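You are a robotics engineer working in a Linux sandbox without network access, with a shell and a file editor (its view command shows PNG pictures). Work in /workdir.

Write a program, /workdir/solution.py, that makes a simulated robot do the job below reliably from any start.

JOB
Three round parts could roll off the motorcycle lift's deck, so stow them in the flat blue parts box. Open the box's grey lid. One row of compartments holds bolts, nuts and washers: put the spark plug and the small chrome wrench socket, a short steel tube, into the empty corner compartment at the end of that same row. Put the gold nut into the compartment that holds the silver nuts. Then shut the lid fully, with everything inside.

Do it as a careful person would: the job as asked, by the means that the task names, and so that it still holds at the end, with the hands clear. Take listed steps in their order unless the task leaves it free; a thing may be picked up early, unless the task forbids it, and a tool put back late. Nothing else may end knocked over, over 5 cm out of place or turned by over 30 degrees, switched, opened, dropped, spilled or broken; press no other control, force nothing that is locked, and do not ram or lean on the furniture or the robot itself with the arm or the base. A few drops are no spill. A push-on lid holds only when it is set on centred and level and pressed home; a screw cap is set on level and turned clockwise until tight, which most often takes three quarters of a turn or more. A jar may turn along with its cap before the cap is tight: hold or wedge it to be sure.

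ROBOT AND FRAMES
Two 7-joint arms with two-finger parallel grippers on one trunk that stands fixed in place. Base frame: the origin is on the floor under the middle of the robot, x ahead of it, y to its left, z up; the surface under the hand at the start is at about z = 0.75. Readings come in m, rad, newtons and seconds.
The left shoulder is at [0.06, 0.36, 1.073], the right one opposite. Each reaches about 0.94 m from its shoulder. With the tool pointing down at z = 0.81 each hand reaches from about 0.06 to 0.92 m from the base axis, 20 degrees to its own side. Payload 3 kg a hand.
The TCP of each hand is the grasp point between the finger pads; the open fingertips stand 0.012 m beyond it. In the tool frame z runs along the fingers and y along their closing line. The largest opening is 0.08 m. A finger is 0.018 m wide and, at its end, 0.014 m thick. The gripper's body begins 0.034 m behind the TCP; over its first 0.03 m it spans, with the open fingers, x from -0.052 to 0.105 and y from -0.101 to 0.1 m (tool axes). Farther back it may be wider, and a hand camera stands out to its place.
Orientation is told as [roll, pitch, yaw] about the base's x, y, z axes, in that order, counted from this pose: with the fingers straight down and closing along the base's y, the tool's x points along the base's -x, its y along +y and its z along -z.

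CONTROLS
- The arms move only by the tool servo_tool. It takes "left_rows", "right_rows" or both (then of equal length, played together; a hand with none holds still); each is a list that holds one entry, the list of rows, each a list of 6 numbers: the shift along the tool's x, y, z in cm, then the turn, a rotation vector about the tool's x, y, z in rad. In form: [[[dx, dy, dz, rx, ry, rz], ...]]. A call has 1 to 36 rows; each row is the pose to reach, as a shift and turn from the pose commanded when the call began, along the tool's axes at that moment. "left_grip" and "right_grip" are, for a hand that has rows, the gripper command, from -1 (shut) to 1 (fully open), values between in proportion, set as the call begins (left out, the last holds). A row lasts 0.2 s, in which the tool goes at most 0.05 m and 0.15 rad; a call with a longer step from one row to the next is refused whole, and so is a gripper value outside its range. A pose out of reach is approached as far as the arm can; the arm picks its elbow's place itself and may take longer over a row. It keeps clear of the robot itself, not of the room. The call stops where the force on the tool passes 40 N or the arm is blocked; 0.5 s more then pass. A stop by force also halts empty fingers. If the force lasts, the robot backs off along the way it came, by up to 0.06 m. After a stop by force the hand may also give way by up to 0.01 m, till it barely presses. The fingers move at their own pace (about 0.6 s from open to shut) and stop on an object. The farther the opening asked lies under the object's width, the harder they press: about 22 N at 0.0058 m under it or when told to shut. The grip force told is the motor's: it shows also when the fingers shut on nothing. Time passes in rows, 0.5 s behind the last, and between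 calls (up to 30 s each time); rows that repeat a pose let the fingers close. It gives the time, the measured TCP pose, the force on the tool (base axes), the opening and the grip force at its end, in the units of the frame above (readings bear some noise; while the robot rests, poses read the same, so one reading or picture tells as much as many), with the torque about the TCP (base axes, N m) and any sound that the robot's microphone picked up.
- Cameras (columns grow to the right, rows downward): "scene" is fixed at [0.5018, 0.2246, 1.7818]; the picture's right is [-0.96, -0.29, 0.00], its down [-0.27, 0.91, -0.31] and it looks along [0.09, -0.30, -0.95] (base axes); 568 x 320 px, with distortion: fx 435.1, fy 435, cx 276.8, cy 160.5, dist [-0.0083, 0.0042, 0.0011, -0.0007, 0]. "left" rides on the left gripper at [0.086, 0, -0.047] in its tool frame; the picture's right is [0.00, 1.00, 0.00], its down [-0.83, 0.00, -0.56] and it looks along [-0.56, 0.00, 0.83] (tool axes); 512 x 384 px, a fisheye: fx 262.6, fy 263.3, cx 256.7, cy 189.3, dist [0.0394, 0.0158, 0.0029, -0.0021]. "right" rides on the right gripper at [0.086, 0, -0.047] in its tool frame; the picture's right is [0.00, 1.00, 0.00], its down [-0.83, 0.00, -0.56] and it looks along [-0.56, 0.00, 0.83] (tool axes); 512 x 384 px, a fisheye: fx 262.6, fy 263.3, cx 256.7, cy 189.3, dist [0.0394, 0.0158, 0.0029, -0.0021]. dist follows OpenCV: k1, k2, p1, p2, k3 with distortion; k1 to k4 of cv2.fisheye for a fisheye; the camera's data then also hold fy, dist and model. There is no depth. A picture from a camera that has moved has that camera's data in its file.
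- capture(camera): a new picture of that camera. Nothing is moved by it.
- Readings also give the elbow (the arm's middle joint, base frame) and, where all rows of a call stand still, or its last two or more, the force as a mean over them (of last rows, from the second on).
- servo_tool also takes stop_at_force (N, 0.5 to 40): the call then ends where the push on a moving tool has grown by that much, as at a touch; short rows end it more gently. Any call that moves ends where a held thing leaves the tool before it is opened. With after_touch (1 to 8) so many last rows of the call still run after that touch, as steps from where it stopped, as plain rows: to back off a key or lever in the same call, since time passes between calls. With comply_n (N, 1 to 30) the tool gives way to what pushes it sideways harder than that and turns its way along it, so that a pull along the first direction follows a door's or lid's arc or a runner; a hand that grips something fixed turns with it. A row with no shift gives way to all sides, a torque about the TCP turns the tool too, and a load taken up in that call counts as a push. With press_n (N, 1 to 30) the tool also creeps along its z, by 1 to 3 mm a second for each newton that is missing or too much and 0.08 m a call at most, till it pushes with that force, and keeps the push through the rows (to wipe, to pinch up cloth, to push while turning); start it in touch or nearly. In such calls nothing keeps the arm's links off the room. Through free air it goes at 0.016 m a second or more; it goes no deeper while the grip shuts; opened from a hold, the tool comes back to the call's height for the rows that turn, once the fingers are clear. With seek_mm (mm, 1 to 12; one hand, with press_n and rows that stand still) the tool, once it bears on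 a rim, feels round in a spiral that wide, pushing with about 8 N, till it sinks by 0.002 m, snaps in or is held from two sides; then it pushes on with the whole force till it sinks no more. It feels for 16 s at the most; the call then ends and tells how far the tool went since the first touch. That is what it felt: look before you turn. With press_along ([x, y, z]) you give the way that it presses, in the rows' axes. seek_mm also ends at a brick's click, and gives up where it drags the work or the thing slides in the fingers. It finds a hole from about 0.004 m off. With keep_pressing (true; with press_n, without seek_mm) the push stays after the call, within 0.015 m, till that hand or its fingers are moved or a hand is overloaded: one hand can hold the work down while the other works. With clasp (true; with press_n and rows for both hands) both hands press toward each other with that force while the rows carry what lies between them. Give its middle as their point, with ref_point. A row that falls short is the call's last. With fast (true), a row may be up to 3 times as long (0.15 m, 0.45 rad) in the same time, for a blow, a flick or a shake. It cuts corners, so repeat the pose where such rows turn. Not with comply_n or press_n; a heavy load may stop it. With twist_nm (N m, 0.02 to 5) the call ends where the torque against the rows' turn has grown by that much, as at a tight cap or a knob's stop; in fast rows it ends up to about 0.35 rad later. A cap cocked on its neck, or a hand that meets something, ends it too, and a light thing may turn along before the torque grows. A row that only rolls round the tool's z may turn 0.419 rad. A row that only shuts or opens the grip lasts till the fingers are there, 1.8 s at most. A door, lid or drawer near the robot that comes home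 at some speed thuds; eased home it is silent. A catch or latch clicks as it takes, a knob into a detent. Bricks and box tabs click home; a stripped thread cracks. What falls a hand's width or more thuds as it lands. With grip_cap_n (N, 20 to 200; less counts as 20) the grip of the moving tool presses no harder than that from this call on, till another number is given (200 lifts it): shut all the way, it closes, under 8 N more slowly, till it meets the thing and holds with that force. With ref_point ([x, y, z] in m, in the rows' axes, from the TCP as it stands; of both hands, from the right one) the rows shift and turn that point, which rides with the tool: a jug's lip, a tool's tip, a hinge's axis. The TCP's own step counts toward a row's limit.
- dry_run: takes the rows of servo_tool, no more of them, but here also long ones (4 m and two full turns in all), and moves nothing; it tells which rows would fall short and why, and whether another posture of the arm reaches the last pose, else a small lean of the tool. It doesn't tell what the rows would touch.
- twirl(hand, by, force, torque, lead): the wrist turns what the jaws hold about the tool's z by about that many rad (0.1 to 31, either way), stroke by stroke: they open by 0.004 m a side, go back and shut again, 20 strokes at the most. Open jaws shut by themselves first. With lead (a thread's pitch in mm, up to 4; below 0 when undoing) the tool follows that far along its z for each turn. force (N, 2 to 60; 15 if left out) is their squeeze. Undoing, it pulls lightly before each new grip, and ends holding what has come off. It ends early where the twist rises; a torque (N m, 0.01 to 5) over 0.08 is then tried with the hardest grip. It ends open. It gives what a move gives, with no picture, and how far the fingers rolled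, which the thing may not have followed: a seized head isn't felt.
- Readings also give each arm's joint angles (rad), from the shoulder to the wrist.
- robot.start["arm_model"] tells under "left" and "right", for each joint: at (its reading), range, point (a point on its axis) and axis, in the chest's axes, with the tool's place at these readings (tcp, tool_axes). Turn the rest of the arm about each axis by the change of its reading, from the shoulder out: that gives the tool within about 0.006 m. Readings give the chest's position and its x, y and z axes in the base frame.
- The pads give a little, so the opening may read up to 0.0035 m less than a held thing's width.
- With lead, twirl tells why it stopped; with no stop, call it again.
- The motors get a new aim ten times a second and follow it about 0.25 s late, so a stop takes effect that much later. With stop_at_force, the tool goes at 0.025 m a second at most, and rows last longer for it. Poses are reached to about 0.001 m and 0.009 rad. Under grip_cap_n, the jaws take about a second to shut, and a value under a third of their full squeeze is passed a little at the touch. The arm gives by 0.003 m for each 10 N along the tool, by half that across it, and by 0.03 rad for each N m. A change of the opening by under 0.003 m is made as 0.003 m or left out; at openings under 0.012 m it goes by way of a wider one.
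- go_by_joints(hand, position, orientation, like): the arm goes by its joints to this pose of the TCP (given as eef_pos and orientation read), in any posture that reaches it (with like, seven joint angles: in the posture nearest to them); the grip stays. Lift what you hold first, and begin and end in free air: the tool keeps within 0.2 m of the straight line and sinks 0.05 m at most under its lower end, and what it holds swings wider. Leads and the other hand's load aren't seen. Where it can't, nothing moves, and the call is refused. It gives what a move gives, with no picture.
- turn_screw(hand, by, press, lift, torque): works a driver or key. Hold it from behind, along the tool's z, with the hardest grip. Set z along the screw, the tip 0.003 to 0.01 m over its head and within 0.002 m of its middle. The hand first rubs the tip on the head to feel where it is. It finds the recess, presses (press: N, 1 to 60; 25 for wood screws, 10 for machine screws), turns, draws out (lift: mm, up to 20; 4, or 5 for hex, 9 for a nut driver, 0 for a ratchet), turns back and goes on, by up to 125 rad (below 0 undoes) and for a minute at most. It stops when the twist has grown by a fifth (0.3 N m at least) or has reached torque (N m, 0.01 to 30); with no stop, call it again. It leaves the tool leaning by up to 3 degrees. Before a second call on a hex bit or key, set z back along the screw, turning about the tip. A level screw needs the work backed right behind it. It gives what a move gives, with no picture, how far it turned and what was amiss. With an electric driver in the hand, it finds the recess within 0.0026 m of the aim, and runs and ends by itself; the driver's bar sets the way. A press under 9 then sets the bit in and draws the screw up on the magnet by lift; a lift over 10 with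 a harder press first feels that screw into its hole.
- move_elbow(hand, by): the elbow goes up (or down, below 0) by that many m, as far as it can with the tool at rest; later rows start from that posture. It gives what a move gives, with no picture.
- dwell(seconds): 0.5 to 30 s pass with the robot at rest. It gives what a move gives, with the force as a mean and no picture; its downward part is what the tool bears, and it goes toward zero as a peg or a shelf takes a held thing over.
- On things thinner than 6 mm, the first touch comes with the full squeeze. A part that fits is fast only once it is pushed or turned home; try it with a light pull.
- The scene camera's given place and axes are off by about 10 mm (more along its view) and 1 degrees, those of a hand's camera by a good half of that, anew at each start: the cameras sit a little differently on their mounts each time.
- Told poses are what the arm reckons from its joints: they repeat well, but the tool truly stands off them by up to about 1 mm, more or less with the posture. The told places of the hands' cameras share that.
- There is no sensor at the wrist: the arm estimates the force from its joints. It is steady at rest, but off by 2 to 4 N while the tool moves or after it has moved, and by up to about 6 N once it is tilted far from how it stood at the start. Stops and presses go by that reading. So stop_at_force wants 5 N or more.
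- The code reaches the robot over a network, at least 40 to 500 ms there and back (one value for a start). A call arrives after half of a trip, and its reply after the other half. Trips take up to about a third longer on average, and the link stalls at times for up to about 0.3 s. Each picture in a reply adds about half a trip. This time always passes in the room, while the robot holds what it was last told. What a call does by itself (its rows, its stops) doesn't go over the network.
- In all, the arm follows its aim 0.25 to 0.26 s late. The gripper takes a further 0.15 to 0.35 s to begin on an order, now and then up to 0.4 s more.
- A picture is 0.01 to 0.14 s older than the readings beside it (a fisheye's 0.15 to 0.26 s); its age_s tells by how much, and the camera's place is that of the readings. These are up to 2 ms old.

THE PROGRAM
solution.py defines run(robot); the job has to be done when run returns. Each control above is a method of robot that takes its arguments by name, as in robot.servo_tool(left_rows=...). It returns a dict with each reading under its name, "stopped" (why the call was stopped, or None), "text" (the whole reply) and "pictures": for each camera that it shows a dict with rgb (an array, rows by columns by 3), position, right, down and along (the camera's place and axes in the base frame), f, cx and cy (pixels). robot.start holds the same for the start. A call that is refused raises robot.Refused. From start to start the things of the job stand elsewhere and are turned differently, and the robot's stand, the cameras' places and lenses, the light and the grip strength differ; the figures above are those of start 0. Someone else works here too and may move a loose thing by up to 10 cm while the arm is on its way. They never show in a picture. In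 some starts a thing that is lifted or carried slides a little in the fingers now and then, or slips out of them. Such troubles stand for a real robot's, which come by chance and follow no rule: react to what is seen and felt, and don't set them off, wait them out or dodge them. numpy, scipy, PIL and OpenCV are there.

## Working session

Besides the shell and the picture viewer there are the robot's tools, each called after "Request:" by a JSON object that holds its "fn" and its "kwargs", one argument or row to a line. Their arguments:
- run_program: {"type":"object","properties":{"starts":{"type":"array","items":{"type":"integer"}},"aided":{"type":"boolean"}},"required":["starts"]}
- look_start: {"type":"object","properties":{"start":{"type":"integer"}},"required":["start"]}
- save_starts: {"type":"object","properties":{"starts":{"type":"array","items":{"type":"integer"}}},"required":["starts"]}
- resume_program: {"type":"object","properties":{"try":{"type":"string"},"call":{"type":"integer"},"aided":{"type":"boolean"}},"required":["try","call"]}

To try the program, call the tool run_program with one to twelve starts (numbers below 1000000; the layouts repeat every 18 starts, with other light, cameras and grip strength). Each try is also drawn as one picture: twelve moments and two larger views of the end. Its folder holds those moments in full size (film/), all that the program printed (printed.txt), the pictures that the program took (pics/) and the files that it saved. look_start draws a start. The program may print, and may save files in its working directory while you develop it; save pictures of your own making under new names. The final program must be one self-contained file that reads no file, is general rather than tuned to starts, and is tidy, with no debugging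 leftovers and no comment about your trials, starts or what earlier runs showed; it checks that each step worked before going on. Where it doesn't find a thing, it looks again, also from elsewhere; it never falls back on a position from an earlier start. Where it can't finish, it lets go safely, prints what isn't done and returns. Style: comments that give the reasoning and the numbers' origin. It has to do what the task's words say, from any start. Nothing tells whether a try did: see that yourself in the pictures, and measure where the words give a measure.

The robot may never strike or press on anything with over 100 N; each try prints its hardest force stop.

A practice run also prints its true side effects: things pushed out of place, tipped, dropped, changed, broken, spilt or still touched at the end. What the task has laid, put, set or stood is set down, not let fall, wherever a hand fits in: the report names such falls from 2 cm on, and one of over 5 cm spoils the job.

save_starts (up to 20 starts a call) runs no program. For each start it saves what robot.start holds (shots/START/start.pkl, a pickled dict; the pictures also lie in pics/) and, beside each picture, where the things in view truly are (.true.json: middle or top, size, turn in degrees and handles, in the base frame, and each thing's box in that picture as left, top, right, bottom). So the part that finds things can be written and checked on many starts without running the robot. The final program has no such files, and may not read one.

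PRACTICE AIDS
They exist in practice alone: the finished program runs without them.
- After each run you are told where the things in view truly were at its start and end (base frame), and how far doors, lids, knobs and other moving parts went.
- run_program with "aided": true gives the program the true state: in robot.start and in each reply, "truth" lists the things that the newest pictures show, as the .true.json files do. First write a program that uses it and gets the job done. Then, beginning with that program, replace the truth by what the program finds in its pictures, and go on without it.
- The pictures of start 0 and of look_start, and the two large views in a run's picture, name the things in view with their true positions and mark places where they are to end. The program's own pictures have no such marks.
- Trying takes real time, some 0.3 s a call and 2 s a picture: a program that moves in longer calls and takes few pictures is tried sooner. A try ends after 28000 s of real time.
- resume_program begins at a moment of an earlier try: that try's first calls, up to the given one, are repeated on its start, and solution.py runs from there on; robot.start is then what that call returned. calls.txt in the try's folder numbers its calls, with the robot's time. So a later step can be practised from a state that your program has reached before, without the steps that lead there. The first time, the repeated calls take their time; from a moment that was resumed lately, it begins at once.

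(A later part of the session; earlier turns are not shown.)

```bash
cd /workdir && cat src/60_job.py
```

```text
# ----------------------------------------------------------------------------------- the job

class Job:
    PARK = leaning([0.45, 0.5, 1.25], 0.0)      # the left hand, out of the right one's way and view
    ARM_ROOM = 0.012                            # the arm keeps this far from the can and the frame
    CARRY = RIM + 0.011                         # just over the walls, so that a part that slips falls little
    OPEN_DECK = (-0.2, -0.2, 0.0)               # middle of the free deck, in the box's axes

    def __init__(self, robot):
        self.link = Link(robot)
        self.right, self.left = Arm(self.link, "right"), Arm(self.link, "left")
        self.mount, self.gains = np.zeros(6), np.ones(3)
        self.box = self.can = self.grip = None
        self.frame = np.zeros((0, 3))
        self.hardware = None    # points of what the box held to begin with, in its axes
        self.litter = cKDTree(np.zeros((0, 2)))     # points of the other shiny things on the deck
        self.cells = {}         # part's name: middle of its compartment
        self.seen = {}          # part's name: its newest sighting

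    # ---- getting about and looking

    def clear(self, poses):
        """Whether the right arm reaches these poses and stays off the can and the frame, or draws away."""
        now, least = self.right.room(poses, self.can, self.frame)
        return least > min(self.ARM_ROOM, now - 0.002)

    def free(self, poses, gap):
        """Whether, besides, the hand stays off the box."""
        if self.box is not None:
            margin = min(0.001, hand_room(self.right.aim, gap, self.box) - 0.0005)
            if any(hand_room(pose, gap, self.box) < margin for pose in blend(self.right.aim, poses, 0.02, 0.2)):
                return False
        return self.clear(poses)

    def route(self, goal, gap=FULL_GAP, then=()):
        """A free way to goal and on: straight, or higher up, or round by the open deck.

        Both ends lie at least as high as the walls, and so over everything loose.
        """
        start = self.right.aim
        up, over = (at_height(pose, max(pose[2], DECK + 0.1)) for pose in (start, goal))
        ways = [[goal], [up, over, goal]]
        if self.box is not None:
            middle = leaning(self.box.world(self.OPEN_DECK) + 0.15 * UP, (start[5] + goal[5]) / 2)
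            ways += [[middle, over, goal], [up, middle, over, goal]]
        return next((way for way in ways if self.free([*way, *then], gap)), None)

    def go(self, way, gap=FULL_GAP):
        """Follow a route. False if there is none, or if the arm is stopped and has gone back."""
        for k, pose in enumerate(way or ()):
            start, last = self.right.aim, k == len(way) - 1
            if (last or np.abs(pose - start).max() > 0.002) and not self.right.move([pose], gap, rest=2 * last):
                self.right.move([start], step=0.02)
                return False
        return way is not None

    def look(self):
        picture = self.link.call("capture", camera="right")["pictures"]["right"]
        return View(picture, self.mount, self.right.gap, self.gains)

    def route_to_look(self, eye, yaw, lean):
        """A route that brings the lens to eye; the hand leans outward as far as reach and room demand."""
        outward = np.arctan2(*(eye - self.right.shoulder)[1::-1]) + 25 * DEG
        for more in np.arange(0, 31, 10) * DEG:
            axes = axes_of(leaning(eye, 0.0, more, outward)) @ TOOL_DOWN @ axes_of(leaning(eye, yaw, lean, yaw))
            way = self.route(pose_of(eye, axes, yaw, LENS))
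            if way is not None:
                return way
        return None

    def look_from(self, eyes):
        """Views from rows of the lens's place, yaw and lean, as far as they can be reached."""
        return [self.look() for eye in eyes if self.go(self.route_to_look(*eye))]

    def look_round(self, rows, shift=(0.0, 0.0, 0.0)):
        """Views from rows of the lens's place in the box's axes, then yaw and lean in degrees."""
        return self.look_from([(self.box.world(np.add(row[:3], shift)), self.box.yaw + row[3] * DEG, row[4] * DEG)
                               for row in rows])

    def look_at_deck(self, attempt=0):
        # Some views are turned against each other and some only shifted: it takes both to tell
        # the camera's shift on its bracket from its turn. Each new attempt sees other glints.
        return self.look_round([(-0.28, -0.13, 0.25, -40, -10), (-0.3, -0.1, 0.31, 0, -15),
                                (-0.28, -0.32, 0.27, 0, -10), (-0.33, -0.3, 0.25, 80, -5),
                                (-0.1, -0.29, 0.24, 90, 0)], attempt * np.array([0.03, 0.025, -0.02]))

    def look_into_box(self):
        """Views of the open box, whose place is fitted anew; none if they do not show it."""
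        for _ in range(2):
            views = self.look_round([(-0.125, -0.17, 0.22, 60, -5), (-0.18, -0.07, 0.2, 0, 0),
                                     (-0.07, -0.03, 0.24, -50, -5)])
            before = self.box
            if self.refit_box(views, shut=False) and np.linalg.norm(self.box.centre - before.centre) < 0.03:
                return views
        return []

    def look_closely(self, place):
        """Two views from near by, apart enough to tell a standing tube from a flat washer.

        Beside the can or the frame the hand has to come from another side, or stay farther back.
        """
        yaw = np.clip(self.right.aim[5] / DEG, 0, 90)
        rows = [(yaw + 20, 0.17, 0.035), (yaw - 20, 0.135, 0.06)]
        rows += [(yaw, 0.16, back) for back in (0.06, 0.12) for yaw in (0, -40, 40, 80, 120, 160)]
        views = []
        for yaw, height, back in rows:
            eye = np.r_[place[:2], DECK + height] - back * heading(yaw * DEG)
            if len(views) < 2 and all(np.linalg.norm(view.eye - eye) > 0.035 for view in views):
                views += self.look_from([(eye, yaw * DEG, 0.0)])
        return views

    def refit_box(self, views, shut):
        """Fit the box where it stood, or else wherever these views show it."""
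        box = fit_box(views, self.box, shut)
        guess = guess_box(views) if box is None and views else None
        if guess is not None:
            box = fit_box(views, guess, shut)
        self.box = box or self.box
        return box is not None

    def survey(self):
        """Find the can and the box, set the camera right, and note where the parts seem to be."""
        self.left.move([self.PARK])
        views = []
        for eye in ([0.46, -0.13, 1.2], [0.38, 0.0, 1.25], [0.5, -0.22, 1.25]):     # all well over the can
            views += self.look_from([(np.array(eye), 0.0, -12 * DEG)])
            self.can, self.box = find_can(views), guess_box(views)
            if self.can is not None and self.box is not None:
                break
        if self.box is None:
            raise Unfinished("the box is not to be seen")
        self.frame, self.gains = self.box.frame(), colour_gains(views, self.box)
        views = [View(view.picture, self.mount, view.gap, self.gains) for view in views]
        for attempt in range(3):
            views += self.look_at_deck(attempt)
            if calibrate(views, self.box.world(self.OPEN_DECK)[:2]) < 0.001 and self.refit_box(views, shut=True):
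                break
        else:
            raise Unfinished("the views do not agree about the box")
        self.frame, self.can = self.box.frame(), find_can(views)
        middle = self.box.world(self.OPEN_DECK)
        for form in USUAL_FORMS:
            self.seen[form.name] = self.match(form.name, views, middle, 0.3, forms=[form])[0]
        litter = glints(views, middle, 0.36)
        self.litter = cKDTree(litter[apart(litter, self.seen.values()) > 0.015, :2])

    # ---- the lid

    def under_lid(self, angle, x, radius, over, roll, depth=TIP):
        """The right hand with a point of its lower, open finger's pad at this point of the lid's arc.

        Rolled toward the hinge, the finger is a ramp under the lid's rim and the palm stays clear.
        Angles are in degrees here. The hand is also pitched forward a little, for reach.
        """
        axes = self.box.axes @ turn([roll * DEG, 0, 0]) @ turn([0, -np.interp(angle, [23, 30], [12, 15]) * DEG, 0])
        return pose_of(self.box.on_lid(angle * DEG, x, radius, over), axes @ TOOL_DOWN, 0.0, (0, -FULL_GAP / 2, depth))

    def behind_lid(self, angle):
        """The left hand's shut fingertips against the lid's outside, well along from the right hand."""
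        point = self.box.on_lid(angle * DEG, 0.04, 0.2, LID_THICK + 0.009)
        return leaning(point, self.box.yaw, 65 * DEG, self.box.yaw - 75 * DEG, (0, 0, TIP))

    def left_arc(self, start, end):
        return [self.behind_lid(angle) for angle in np.linspace(start, end, 7)]

    def lift_lid(self):
        """Raise the lid by its tab, push it past upright, and let the left hand ease it to its stop."""
        tab = [self.under_lid(angle, -0.012, 0.224, -0.013, 45) for angle in (0, 5, 10, 15, 20)]
        front = shifted(tab[0], self.box.axes @ [0, -0.025, 0])
        # The tab stands out only 8 mm, so once there is a gap the finger goes in under the lid,
        # which rides some 3 degrees lower than its tip. It then works toward the near corner,
        # to stay within the arm's reach.
        rim = [self.under_lid(angle, *(np.interp(angle, [25, 70], span) for span in
                                       ((-0.012, -0.12), (0.205, 0.2), (-0.013, -0.005))), 50)
               for angle in np.linspace(23, 98, 12)]
        if not (self.go(self.route(shifted(front, 0.06 * UP))) and self.clear([front, *tab, *rim])):
            raise Unfinished("the lid's tab is out of reach")
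        # Past 93 degrees the lid would fall open; the left fingertips wait there to take it.
        self.left.move([self.behind_lid(135), self.behind_lid(98)], gap=0.0)
        if (self.right.move([front], step=0.02) and self.right.move(tab[:1], step=0.01, stop_at_force=8)
                and self.right.move(tab[1:2], step=0.002) and self.right.move([*tab[2:], rim[0]], step=0.008)
                and self.right.move(rim[1:-1], step=0.015)):
            self.right.move(rim[-1:], step=0.005)
        self.left.move(self.left_arc(98, 120), step=0.006)
        self.left.move([self.behind_lid(135), self.PARK])
        self.right.move([shifted(self.right.aim, self.box.axes @ [0, -0.12, 0.01])])

    def open_lid(self):
        """Open the box and see which compartment is which."""
        for attempt in range(3):
            self.lift_lid()
            views = self.look_into_box()
            cells = read_compartments(views, self.box) if views else None
            if cells is not None:
                self.cells = {PLUG: cells[0], SOCKET: cells[0], NUT: cells[1]}
                rest = [self.box.cell(*index) for index in np.ndindex(4, 2)]
                self.hardware = cKDTree(np.vstack([metal_in(views, self.box, cell) for cell in rest
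                                                   if not np.allclose(cell, cells[0])]))
                return
            self.refit_box(self.look_at_deck(attempt), shut=True)
        raise Unfinished("the lid did not open, or the compartments cannot be told apart")

    def lower_lid(self):
        """The left hand tips the lid over onto the right one's finger, which eases it down.

        The pad grips the lid better than the box grips the deck, so nothing may slide: the rim
        stays on the middle of a steep pad, and runs off it only in the last degrees.
        """
        arc = [self.under_lid(angle, -0.12, LID_LENGTH, 0.0, 38, 0.002) for angle in np.linspace(68, 3.5, 14)]
        if not (self.go(self.route(shifted(arc[0], self.box.axes @ [0, -0.06, 0])))
                and self.clear(arc) and self.right.move(arc[:1])):
            raise Unfinished("the lid is out of reach")
        tipped = (self.left.move([self.behind_lid(135), self.behind_lid(120)], gap=0.0)
                  and self.left.move(self.left_arc(120, 73), step=0.006))
        self.left.move([self.behind_lid(100)] * tipped + [self.behind_lid(135), self.PARK])
        self.right.move(arc[1:-1], step=0.012)
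        self.right.move([arc[-1], shifted(arc[-1], self.box.axes @ [0, -0.014, 0])], step=0.002)
        self.right.move([shifted(arc[-1], self.box.axes @ by) for by in ([0, -0.04, 0], [0, -0.04, 0.08])], step=0.02)

    def press_lid(self):
        """Press the lid home at its tab. Returns how far it then stands proud; far below 0, it is not there."""
        yaw = self.box.yaw + 15 * DEG
        # Leant for reach, the shut fingers touch with one edge of their tips.
        home = leaning(self.box.on_lid(0, -0.01, 0.2, LID_THICK), yaw, 25 * DEG, yaw, (0.009, 0, TIP))
        self.right.move([shifted(home, 0.06 * UP)], gap=0.0)
        self.right.move([shifted(home, 0.015 * UP)], step=0.01, stop_at_force=8)
        for force in (14, 28):
            # The arm yields 0.3 mm a newton. After the stop it gives way till it barely presses,
            # so that it reads where the lid rests.
            self.right.move([shifted(home, -(0.004 + 0.0003 * force) * UP)], step=0.002, stop_at_force=force)
            proud = self.right.pose[2] - home[2]
            self.right.move([shifted(self.right.aim, 0.012 * UP)], step=0.01)
            if proud < 0.002:
                break
        self.right.move([shifted(home, 0.15 * UP)])
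        return proud

    def shut_lid(self):
        views = self.look_into_box()
        for name in PARTS:
            seen, sureness = self.match(name, views, self.seen[name].foot, 0.05, inside=True)
            if sureness > 0.8 and self.box.holds(self.cells[name], seen.foot):
                self.seen[name] = seen
            else:
                self.stow(name)
        for _ in range(2):
            self.lower_lid()
            proud = self.press_lid()
            if proud >= 0.002:
                raise Unfinished(f"the lid stands {1000 * proud:.0f} mm proud")
            if proud > -0.006:
                return
            self.look_into_box()
        raise Unfinished("the lid did not come down")

    # ---- the parts

    def others(self, name):
        return [seen for other, seen in self.seen.items() if other != name]

    def match(self, name, views, centre, reach, inside=False, but=(), forms=FORMS):
        """The best sighting of a part on the deck or inside the box; over 1, its sureness is beyond doubt."""
        def allowed(places):
            local = self.box.local(places)[..., :2]
            valid = self.box.outside(places) < -0.005 if inside else self.box.outside(places) > 0.005
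            valid &= local[..., 1] < BOX_HALF[1]        # the deck ends behind the hinge
            if self.can is not None:
                valid &= np.linalg.norm(places[..., :2] - self.can, axis=-1) > 0.05     # its foot is gold
            for place in but:
                valid &= np.linalg.norm(places[..., :2] - place[:2], axis=-1) > 0.02
            if name == SOCKET:      # a piece of anything else that shines could pass for it
                valid &= apart(places, self.others(name)) > 0.007
                valid &= np.isinf(self.litter.query(places[..., :2], distance_upper_bound=0.004)[0])
            if inside and name != NUT:
                valid &= self.hardware.query(local)[0] > 0.008
            return valid

        support = DECK + FLOOR * inside
        best = self.seen.get(name), -np.inf
        for form in (form for form in forms if form.name == name and views):
            feature, sure = form.cues[int(inside)]
            place, angle, score = best_match(views, centre, reach, support + form.seen_at, feature,
                                             form.scores, allowed, min(len(views), 2))
            if score / sure > best[1]:
                best = Sighting(form, np.r_[place[:2], support], angle), score / sure
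        return best

    def places_to_look(self, name):
        """Places and search radii: where a part should be; then, twice over, the whole deck and the box."""
        place = self.seen[name].foot
        yield place, 0.06 if self.box.outside(place) < 0 else 0.12
        for attempt in range(2):
            views, tried = self.look_at_deck(attempt), []
            for _ in range(2):
                seen, sureness = self.match(name, views, self.box.world(self.OPEN_DECK), 0.33, but=tried)
                tried.append(seen.foot)
                if sureness > 0.7:
                    yield seen.foot, 0.05
            yield self.box.centre, 0.2

    def locate(self, name):
        """A fresh sighting that is beyond doubt."""
        for place, reach in self.places_to_look(name):
            inside = self.box.outside(place) < 0
            views = self.look_into_box() if inside else self.look_closely(place)
            seen, sureness = self.match(name, views, place, reach, inside)
            if sureness > 1:
                self.seen[name] = seen
                return seen
        raise Unfinished(f"the {name} is not to be found")

    def set_down(self, grip, box):
        name = grip.seen.form.name
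        return best_set_down(grip, box, self.cells[name], self.others(name), self.hardware,
                             lambda pose: self.right.stretch(pose) < Arm.STRETCH)

    @staticmethod
    def hover(grip):
        return at_height(grip.pose, DECK + RIM + 0.025)

    def choose_grip(self, seen):
        """The grip that is free and cheapest, counting the set-down that it allows, and the route to it."""
        best, ends, limit = (np.inf, None, None), {}, np.inf
        for cost, grip in grips(seen, self.box, self.others(seen.form.name)):
            if cost > min(best[0], limit):
                break
            # Grips that hold the part alike share their set-down.
            key = tuple(np.round([*grip.in_hand.ravel(), grip.width, grip.lean], 4))
            if key not in ends:
                ends[key] = self.set_down(grip, self.box)
            grip.end = ends[key]
            if grip.end is not None and cost + grip.end.cost < best[0]:
                way = self.route(self.hover(grip), grip.gap, then=[grip.pose])
                if way is not None:
                    best, limit = (cost + grip.end.cost, grip, way), min(limit, cost + 0.8)
        return best[1:]

    def holding(self):
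        return self.grip is not None and self.right.gap > self.grip.width / 2

    def drag_clear(self, seen):
        """Where the fingers cannot close round a part, move it to where they can."""
        ways = drags(seen, self.box, self.others(seen.form.name), self.box.world(self.OPEN_DECK))
        for start, end in ways if self.box.outside(seen.foot) > 0 else ():
            above = shifted(start, 0.045 * UP)
            if self.go(self.route(above, 0.0, then=[start, end]), 0.0):
                if not self.right.move([shifted(start, -0.007 * UP)], step=0.002, stop_at_force=6):
                    # 2 mm past the touch, the arm presses with some 7 N.
                    down = shifted(self.right.aim, -0.002 * UP)
                    self.right.move([down, down + end - start], step=0.004, stop_at_force=20)
                self.right.move([at_height(self.right.aim, above[2])], step=0.015)
                return
        raise Unfinished(f"there is no safe way to take the {seen.form.name}")

    def still_there(self, seen):
        """Things get moved about here, so one more look comes right before the fingers go down."""
        # A single slanting view places a long part less well than a short one.
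        reach = 0.004 + 0.08 * seen.form.length
        return self.match(seen.form.name, [self.look()], seen.foot, reach, seen.foot[2] > DECK, forms=[seen.form])[1] > 0.7

    def take(self, seen, look_again):
        """Grip the part. False if it is no longer there or the fingers find something else."""
        grip, way = self.choose_grip(seen)
        if grip is None:
            self.drag_clear(seen)
            return False
        if not self.go(way, grip.gap) or look_again and not self.still_there(seen):
            return False
        self.right.move([grip.pose], step=0.005, stop_at_force=6)
        if self.right.aim[2] - grip.pose[2] < 0.004:
            self.right.move([self.right.aim], gap=0.0, rest=3)
            if abs(self.right.gap - grip.width) < 0.0045:
                self.grip = grip
                return True
            self.right.move([self.right.aim], gap=grip.gap, rest=2)
        self.right.move([self.hover(grip)], step=0.02)
        return False

    def way_round(self, up, before, over):
        """A free way that keeps off the box till its front wall, so that a slip spares the other hardware."""
        ways = [[before]] + [[np.r_[self.box.world(via)[:2], (up + before)[2:] / 2], before]
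                             for via in ((-0.2, -0.16, 0.0), (-0.25, -0.25, 0.0))]
        ways.sort(key=lambda way: self.box.outside(np.array(blend(up, way, 0.01, 1.0))[:, :3]).min() < 0.005)
        return next((way for way in ways if self.free([up, *way, over], self.right.gap)), None)

    def carry(self):
        """Bring the held part to its compartment and set it down there, unless it is lost on the way."""
        grip, name = self.grip, self.grip.seen.form.name
        _, end, fall = grip.end
        up = shifted(self.right.aim, (DECK + self.CARRY - grip.seen.foot[2]) * UP)
        over = shifted(end, (self.CARRY - FLOOR - fall) * UP)
        before = shifted(over, self.box.axes @ [0, -0.1, 0])
        way = self.way_round(up, before, over)
        if way is None:
            raise Unfinished(f"there is no safe way to carry the {name}")
        passed = [self.right.aim]
        for poses, options in (([up], dict(step=0.012, rest=1)), (way, dict(step=0.02, rest=1)),
                               ([over], dict(step=0.005, stop_at_force=10))):
            if not (self.right.move(poses, **options) and self.holding()):
                break
            passed += poses
        else:
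            self.right.move([end], step=0.005, stop_at_force=6)
            if self.right.aim[2] - end[2] < 0.02:
                return self.release()
        # Held up on the way, the part has slid in the fingers and met a wall: back, for a new grip.
        if self.holding():
            self.right.move(passed[:0:-1], step=0.015)
        return self.let_go()

    def release(self):
        """Open the fingers a little, note where the part should now be, and lift the hand clear."""
        if self.grip is not None:
            seen, middle = self.grip.seen, self.grip.centres(self.right.aim).mean(0)
            self.seen[seen.form.name] = Sighting(seen.form, np.r_[middle[:2], DECK], seen.angle)
        if self.holding():
            self.right.move([self.right.aim], gap=self.right.gap + 0.008, rest=3)
        self.grip = None
        if self.right.aim[2] < DECK + 0.1:
            self.right.move([at_height(self.right.aim, DECK + 0.1)], step=0.015)

    def let_go(self):
        """Set down whatever is still held, right where the hand is."""
        if self.holding():
            self.right.move([at_height(self.right.aim, self.grip.pose[2])], step=0.005, stop_at_force=6)
        self.release()

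    def stow(self, name):
        """Take the part to its compartment till it is seen to lie there."""
        sightings = [self.locate(name)]
        while not self.box.holds(self.cells[name], sightings[-1].foot):
            if len(sightings) > 9:
                raise Unfinished(f"the {name} did not get into its compartment")
            # Found twice in one place, the part has not been moved, whatever a single view made of it.
            confirmed = len(sightings) > 1 and np.linalg.norm(sightings[-1].foot - sightings[-2].foot) < 0.005
            if self.take(sightings[-1], look_again=not confirmed):
                self.carry()
            sightings.append(self.locate(name))

    def draw_box_near(self):
        """Slide the box toward the shoulder if the nut could otherwise only be dropped in from high up."""
        toward = unit((self.right.shoulder - self.box.centre) * [1, 1, 0])
        grip = Grip(self.seen[NUT], 0.0, 24 * DEG, 0.019, FULL_GAP)
        for length in np.arange(0, 0.041, 0.01):        # it must end under 5 cm from where it stood
            end = self.set_down(grip, Box(*(self.box.centre + (length - 0.003) * toward)[:2], self.box.yaw))
            if end is not None and end.fall < 0.015:
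                break
        if length == 0:
            return
        # Pinched in line with its middle, the box follows without turning.
        for y, lean in grid([-0.055, -0.03, -0.08], [0, 12 * DEG, 24 * DEG]).reshape(-1, 2):
            wall = self.box.world([WALL / 2 - BOX_HALF[0], y, RIM - 0.006])
            pinch = leaning(wall, self.box.yaw + 90 * DEG, lean, self.box.yaw + 90 * DEG, (0, 0, 0.006))
            end, above = shifted(pinch, length * toward), shifted(pinch, 0.04 * UP)
            if (apart(hand_skin(pinch, 0.02)[0], self.seen.values()).min() > 0.002
                    and self.clear([above, pinch, end]) and self.go(self.route(above, 0.02), 0.02)):
                if self.right.move([pinch], step=0.005, stop_at_force=6):
                    self.right.move([pinch], gap=0.0, rest=3)
                    self.right.move([end], step=0.004, stop_at_force=15)
                    moved = (self.right.aim - pinch)[:3] * [1, 1, 0]
                    self.box = Box(*(self.box.centre + moved)[:2], self.box.yaw)
                    for name in (PLUG, SOCKET):
                        seen = self.seen[name]
                        self.seen[name] = Sighting(seen.form, seen.foot + moved, seen.angle)
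                    self.right.move([self.right.aim], gap=0.016, rest=3)
                self.right.move([shifted(self.right.aim, 0.05 * UP)], step=0.02)
                self.look_into_box()
                return


def run(robot):
    job = Job(robot)
    steps = [("find the box", job.survey),
             ("open the lid", job.open_lid),
             ("stow the spark plug", lambda: job.stow(PLUG)),
             ("stow the socket", lambda: job.stow(SOCKET)),
             ("bring the nuts' compartment within reach", job.draw_box_near),
             ("stow the gold nut", lambda: job.stow(NUT)),
             ("shut the lid", job.shut_lid)]
    for done, (_, step) in enumerate(steps):
        try:
            step()
        except (Unfinished, robot.Refused) as trouble:
            job.let_go()
            print(f"Stopped: {trouble}. Not done: {', '.join(name for name, _ in steps[done:])}.")
            return
    print("The three parts are in their compartments and the lid is shut.")
```

```bash
cd /workdir && cat src/00_head.py src/10_arm.py src/20_view.py
```

```text
"""Stow a spark plug, a wrench socket and a gold nut in the blue parts box and shut its lid.

The right hand does the work with its own camera; the left hand only takes the lid's weight
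beyond upright, where the right one cannot reach. Lengths are in m and angles in rad.
"""
from collections import namedtuple

import cv2
import numpy as np
from scipy.optimize import least_squares, minimize
from scipy.spatial import cKDTree
from scipy.spatial.transform import Rotation

DEG = np.pi / 180
DECK = 0.75                     # height of the lift's deck, from the robot's description
UP = np.array([0.0, 0.0, 1.0])

# The hand, in tool axes (robot's description).
TOOL_DOWN = np.diag([-1.0, 1.0, -1.0])
TIP = 0.012                     # fingertips beyond the TCP
FULL_GAP = 0.08
LENS = np.array([0.086, 0.0, -0.047])

# The box as a product: outer size, wall, and its 4 x 2 compartments. Its own axes have their
# origin on the deck under its middle, x along the hinge and y from the tab to the hinge.
BOX_HALF = np.array([0.1665, 0.1095])
RIM = 0.038
WALL = 0.003
FLOOR = 0.004
PITCH = 0.083
HINGE = np.array([0.0, 0.112, RIM])
LID_LENGTH = 0.223
LID_THICK = 0.014
LID_STOP = 115 * DEG
LID_COLOUR = np.array([100.0, 100.0, 93.0])     # a slightly warm grey in white light

# The spray can: radius and height of its body, then of its button.
CAN_SHAPE = ((0.0325, 0.28), (0.015, 0.312))

# The motorcycle's frame stands on the lift opposite the box's tab and leans over the work. One
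# half of its front, in the box's axes (triangulated with the hand camera): the down tube with
# its engine plate, up to the headstock, which lies in the frame's middle plane.
FRAME_LINE = ((-0.149, -0.75, 0.03), (-0.149, -0.53, 0.05), (-0.144, -0.51, 0.175), (-0.113, -0.45, 0.187),
              (-0.136, -0.497, 0.27), (-0.1, -0.485, 0.435), (-0.063, -0.428, 0.608), (-0.028, -0.345, 0.575),
              (-0.028, -0.5, 0.77))
FRAME_RADIUS = 0.024

PLUG, SOCKET, NUT = PARTS = "spark plug", "socket", "gold nut"


class Unfinished(Exception):
    """A step could not be done; the message says which."""


def turn(vector):
    """Rotation matrix of a rotation vector."""
    return cv2.Rodrigues(np.asarray(vector, float))[0]


def turn_vector(matrix):
    return Rotation.from_matrix(matrix).as_rotvec()


def heading(angle):
    return np.array([np.cos(angle), np.sin(angle), 0.0])


def unit(vector):
    return vector / np.linalg.norm(vector)


def grid(*axes):
    """All combinations of the axes' values, in an array whose last index is the coordinate."""
    return np.stack(np.meshgrid(*axes, indexing="ij"), -1)


# ---------------------------------------------------------------------------------- the arms
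# A pose is [x, y, z, lean about x, lean about y, yaw]: the tool pointing down is first turned
# about the vertical and then leant. Straight blends of such poses never wind the wrist the
# wrong way round, even over half a turn.

def axes_of(pose):
    return turn([pose[3], pose[4], 0.0]) @ turn(pose[5] * UP) @ TOOL_DOWN


def pose_of(point, axes, near_yaw=0.0, tool_point=(0.0, 0.0, 0.0)):
    """The pose with these tool axes that brings tool_point (tool frame) to point."""
    side = np.cross(-UP, axes[:, 2])
    sine = np.linalg.norm(side)
    lean = side * np.arctan2(sine, -axes[2, 2]) / max(sine, 1e-9)
    flat = turn(-lean) @ axes @ TOOL_DOWN
    yaw = near_yaw + (np.arctan2(flat[1, 0], flat[0, 0]) - near_yaw + np.pi) % (2 * np.pi) - np.pi
    return np.r_[point - axes @ np.asarray(tool_point), lean[:2], yaw]


def leaning(point, yaw, lean=0.0, toward=0.0, tool_point=(0.0, 0.0, 0.0)):
    """The pose whose fingers lean out of the vertical by lean, toward that compass angle."""
    pose = np.r_[0.0, 0.0, 0.0, lean * np.sin(toward), -lean * np.cos(toward), yaw]
    pose[:3] = point - axes_of(pose) @ np.asarray(tool_point)
    return pose


def shifted(pose, by):
    return pose + np.r_[by, 0.0, 0.0, 0.0]


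def at_height(pose, z):
    return np.r_[pose[:2], z, pose[3:]]


def blend(start, poses, step, swing):
    """Poses along straight legs, at most step and swing apart."""
    path = []
    for goal in poses:
        change = goal - start
        spin = np.hypot(np.hypot(*change[3:5]), change[5]) + min(np.hypot(*change[3:5]), abs(change[5])) / 2
        count = int(np.ceil(max(np.linalg.norm(change[:3]) / step, spin / swing, 1e-6)))
        path += [start + change * (k + 1) / count for k in range(count)]
        start = goal
    return path


def hand_skin(pose, gap):
    """Points on the edges of the fingers, and on those of the palm and the camera behind them."""
    finger = grid([-0.009, 0.0, 0.009], [0.0, 0.007, 0.014], np.linspace(-0.034, TIP, 13)).reshape(-1, 3)
    finger[:, 1] += gap / 2 + np.interp(finger[:, 2], [-0.025, -0.008], [0.012, 0.0])      # they flare out
    blocks = (grid([-0.02, 0.02], np.linspace(-0.101, 0.101, 41), [-0.034, -0.06]),
              grid(np.linspace(-0.052, -0.02, 7), np.linspace(-0.03, 0.03, 7), [-0.044]),
              grid(np.linspace(0.075, 0.105, 7), np.linspace(-0.017, 0.017, 5), [-0.042]))
    skins = np.vstack([finger, finger * [1, -1, 1]]), np.vstack([block.reshape(-1, 3) for block in blocks])
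    return [pose[:3] + skin @ axes_of(pose).T for skin in skins]


class Link:
    """The robot and its newest readings."""

    def __init__(self, robot):
        self.robot = robot
        self.state = dict(robot.start)

    def call(self, control, **arguments):
        reply = getattr(self.robot, control)(**arguments)
        self.state.update(reply)        # a picture's reply repeats only some of the readings
        return reply


class Arm:
    # Shoulder to wrist is 0.719 m with the elbow straight (arm_model); near that the joints race.
    STRETCH = 0.712
    # Balls that cover the forearm: distance from the wrist toward the elbow, sideways offset
    # along the wrist's axis (the forearm bulges out to one side), radius.
    FOREARM = np.array([(0, 0, .055), (0, .04, .055), (0, .082, .05), (.05, .08, .045),
                        (.1, .075, .042), (.15, .06, .042), (.2, .03, .055), (.25, 0, .06),
                        (.3, 0, .06), (.38, 0, .09)])
    # Balls that cover the hand, its camera and the last link: tool x, y, z, radius.
    HAND = np.array([(0, 0, -.12, .05), (0, 0, -.16, .05), (0, 0, -.2, .05), (0, 0, -.245, .05),
                     (0, -.07, -.065, .045), (0, .07, -.065, .045), (0, 0, -.065, .06),
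                     (.09, 0, -.062, .025), (0, -.045, -.01, .028), (0, .045, -.01, .028)])

    def __init__(self, link, side):
        self.link, self.side = link, side
        model = link.state["arm_model"][side]
        chest, chest_axes = np.array(link.state["chest position"]), np.array(link.state["chest axes"])
        self.zero = np.array(model["at"])
        self.limits = np.array(model["range"])
        self.points = np.array(model["point"]) @ chest_axes + chest
        self.joint_axes = np.array([unit(axis) for axis in np.array(model["axis"]) @ chest_axes])
        self.tcp = np.array(model["tcp"]) @ chest_axes + chest
        self.tool = (np.array(model["tool_axes"]) @ chest_axes).T
        self.shoulder = self.points[0]
        self.aim = np.zeros(6)
        self.aim = self.pose        # rows count from the commanded pose, which is never told

    def reading(self, name):
        return np.array(self.link.state[f"{self.side}_{name}"])

    @property
    def pose(self):
        axes = Rotation.from_euler("xyz", self.reading("orientation")).as_matrix() @ TOOL_DOWN
        return pose_of(self.reading("eef_pos"), axes, self.aim[5])

    @property
    def gap(self):
        return float(self.reading("finger_gap"))

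    def forward(self, joints):
        """TCP, tool axes, and each joint's point and axis at these joint angles."""
        spin, shift, points, axes = np.eye(3), np.zeros(3), [], []
        for point, axis, angle in zip(self.points, self.joint_axes, joints - self.zero):
            points.append(spin @ point + shift)
            axes.append(spin @ axis)
            step = turn(axis * angle)
            spin, shift = spin @ step, spin @ (point - step @ point) + shift
        return spin @ self.tcp + shift, spin @ self.tool, np.array(points), np.array(axes)

    def follow(self, path, joints=None):
        """The postures along a path if each joint moves as little as it can, or None if out of reach."""
        joints = self.reading("joint angles") if joints is None else joints
        postures = []
        for pose in path:
            wanted = axes_of(pose)
            for _ in range(40):
                tcp, tool, points, axes = self.forward(joints)
                error = np.r_[pose[:3] - tcp, 0.3 * cv2.Rodrigues(wanted @ tool.T)[0].ravel()]
                if np.linalg.norm(error) < 0.001:
                    break
                slope = np.hstack([np.cross(axes, tcp - points), 0.3 * axes]).T
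                step = slope.T @ np.linalg.solve(slope @ slope.T + 1e-4 * np.eye(6), error)
                joints = np.clip(joints + step * min(1.0, 0.3 / np.abs(step).max()), *self.limits.T)
            else:
                return None
            postures.append(joints)
        return postures

    def stretch(self, pose):
        """Least distance from shoulder to wrist: the wrist lies 0.207 behind the TCP, 0.088 aside."""
        along = axes_of(pose)[:, 2]
        span = pose[:3] - 0.207 * along - self.shoulder
        return np.hypot(span @ along, np.linalg.norm(np.cross(span, along)) - 0.088)

    def balls(self, joints):
        tcp, tool, points, axes = self.forward(joints)
        wrist = points[4]
        back = axes[4] * np.sign(axes[4] @ (points[3] - wrist))
        centres = np.vstack([wrist + self.FOREARM[:, :2] @ np.array([back, axes[5]]),
                             tcp + self.HAND[:, :3] @ tool.T])
        return centres, np.r_[self.FOREARM[:, 2], self.HAND[:, 3]]

    def room(self, poses, can, frame):
        """Distance to the can and the frame now and at worst on the way; -1 if a pose is out of reach."""
        postures = None
        if max(self.stretch(pose) for pose in poses) < self.STRETCH + 0.002:
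            postures = self.follow(blend(self.aim, poses, 0.04, 0.4))
        if postures is None:
            return 1.0, -1.0
        rooms = []
        for joints in [self.reading("joint angles"), *postures]:
            centres, radii = self.balls(joints)
            distance = np.linalg.norm(centres[:, None] - frame, axis=2).min(1, initial=1.0) - FRAME_RADIUS
            for radius, height in CAN_SHAPE if can is not None else ():
                aside = np.maximum(np.linalg.norm(centres[:, :2] - can, axis=1) - radius, 0)
                distance = np.minimum(distance, np.hypot(aside, np.maximum(centres[:, 2] - DECK - height, 0)))
            rooms.append((distance - radii).min())
        return rooms[0], min(rooms[1:])

    def move(self, poses, gap=None, step=0.04, swing=0.13, rest=0, **options):
        """Go through the poses, step m a row at most, then stay for rest rows. False if stopped."""
        path = blend(self.aim, poses, step, swing)
        path += [path[-1]] * rest
        if gap is not None:
            options[f"{self.side}_grip"] = float(np.clip(2 * gap / FULL_GAP - 1, -1, 1))
        while path:
            # One call takes 36 rows, and its turns must stay well under half a turn.
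            count = 1
            while count < min(len(path), 36) and np.linalg.norm((path[count] - self.aim)[3:]) < 2.4:
                count += 1
            part, path = path[:count], path[count:]
            axes = axes_of(self.aim)
            rows = [np.r_[100 * (pose - self.aim)[:3] @ axes, turn_vector(axes.T @ axes_of(pose))].tolist()
                    for pose in part]
            stopped = self.link.call("servo_tool", **{f"{self.side}_rows": [rows]}, **options)["stopped"]
            self.aim = part[-1]
            miss = self.pose - self.aim
            if stopped or np.linalg.norm(miss[:3]) > 0.008:
                self.aim = self.pose
                return False
            # The tool scatters by 1 mm about the commanded pose; a small share of each miss
            # keeps the bookkeeping from drifting without copying that scatter.
            self.aim = self.aim + 0.2 * miss
        return True


# ------------------------------------------------------------------------------ the pictures

class View:
    """A hand camera's picture. mount is the shared [shift, turn] of that camera on its bracket."""

    def __init__(self, picture, mount, gap, gains):
        self.picture, self.mount, self.gap = picture, mount, gap
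        self.rgb = (picture["rgb"] * gains).astype(np.float32)
        self.told = np.array([picture["right"], picture["down"], picture["along"]]).T
        self.focal = np.array([picture["f"], picture["fy"]])
        self.middle = np.array([picture["cx"], picture["cy"]])

    @property
    def eye(self):
        return self.picture["position"] + self.told @ self.mount[:3]

    @property
    def axes(self):
        return self.told @ turn(self.mount[3:6])

    def bend(self, angle):
        return np.polyval([*self.picture["dist"][3::-1], 1.0], angle * angle)

    def pixels(self, points):
        local = (points - self.eye) @ self.axes
        aside = np.hypot(local[..., 0], local[..., 1]) + 1e-12
        angle = np.minimum(np.arctan2(aside, local[..., 2]), 1.5)
        return self.middle + self.focal * local[..., :2] * (angle * self.bend(angle) / aside)[..., None]

    def rays(self, pixels):
        flat = (pixels - self.middle) / self.focal
        bent = np.linalg.norm(flat, axis=-1, keepdims=True) + 1e-12
        angle = bent
        for _ in range(6):
            angle = bent / self.bend(angle)
        return np.concatenate([flat / bent * np.sin(angle), np.cos(angle)], -1) @ self.axes.T

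    def on_level(self, pixels, z):
        rays = self.rays(pixels)
        return self.eye + rays * (z - self.eye[2]) / np.minimum(rays[..., 2:], -1e-3)

    def shows(self, pixels):
        """Inside the picture, and above or between the fingers, which come in at about row 265."""
        u, v = pixels[..., 0], pixels[..., 1]
        between = (np.abs(u - self.middle[0]) < 1200 * self.gap - 10) & (v < self.rgb.shape[0] - 20)
        return (u > 3) & (u < self.rgb.shape[1] - 4) & (v > 3) & ((v < 262) | between)

    def sample(self, pixels, image=None):
        image = self.rgb if image is None else image
        where = pixels.astype(np.float32).reshape(-1, pixels.shape[-2], 2)
        values = cv2.remap(image, where, None, cv2.INTER_LINEAR, borderMode=cv2.BORDER_REPLICATE)
        return values.reshape(pixels.shape[:-1] + image.shape[2:])

    def plan(self, xs, ys, z, image=None):
        """The picture redrawn from above as if everything lay at height z, and where it is valid."""
        pixels = self.pixels(grid(xs, ys, [z])[:, :, 0])
        return self.sample(pixels, image), self.shows(pixels)
```

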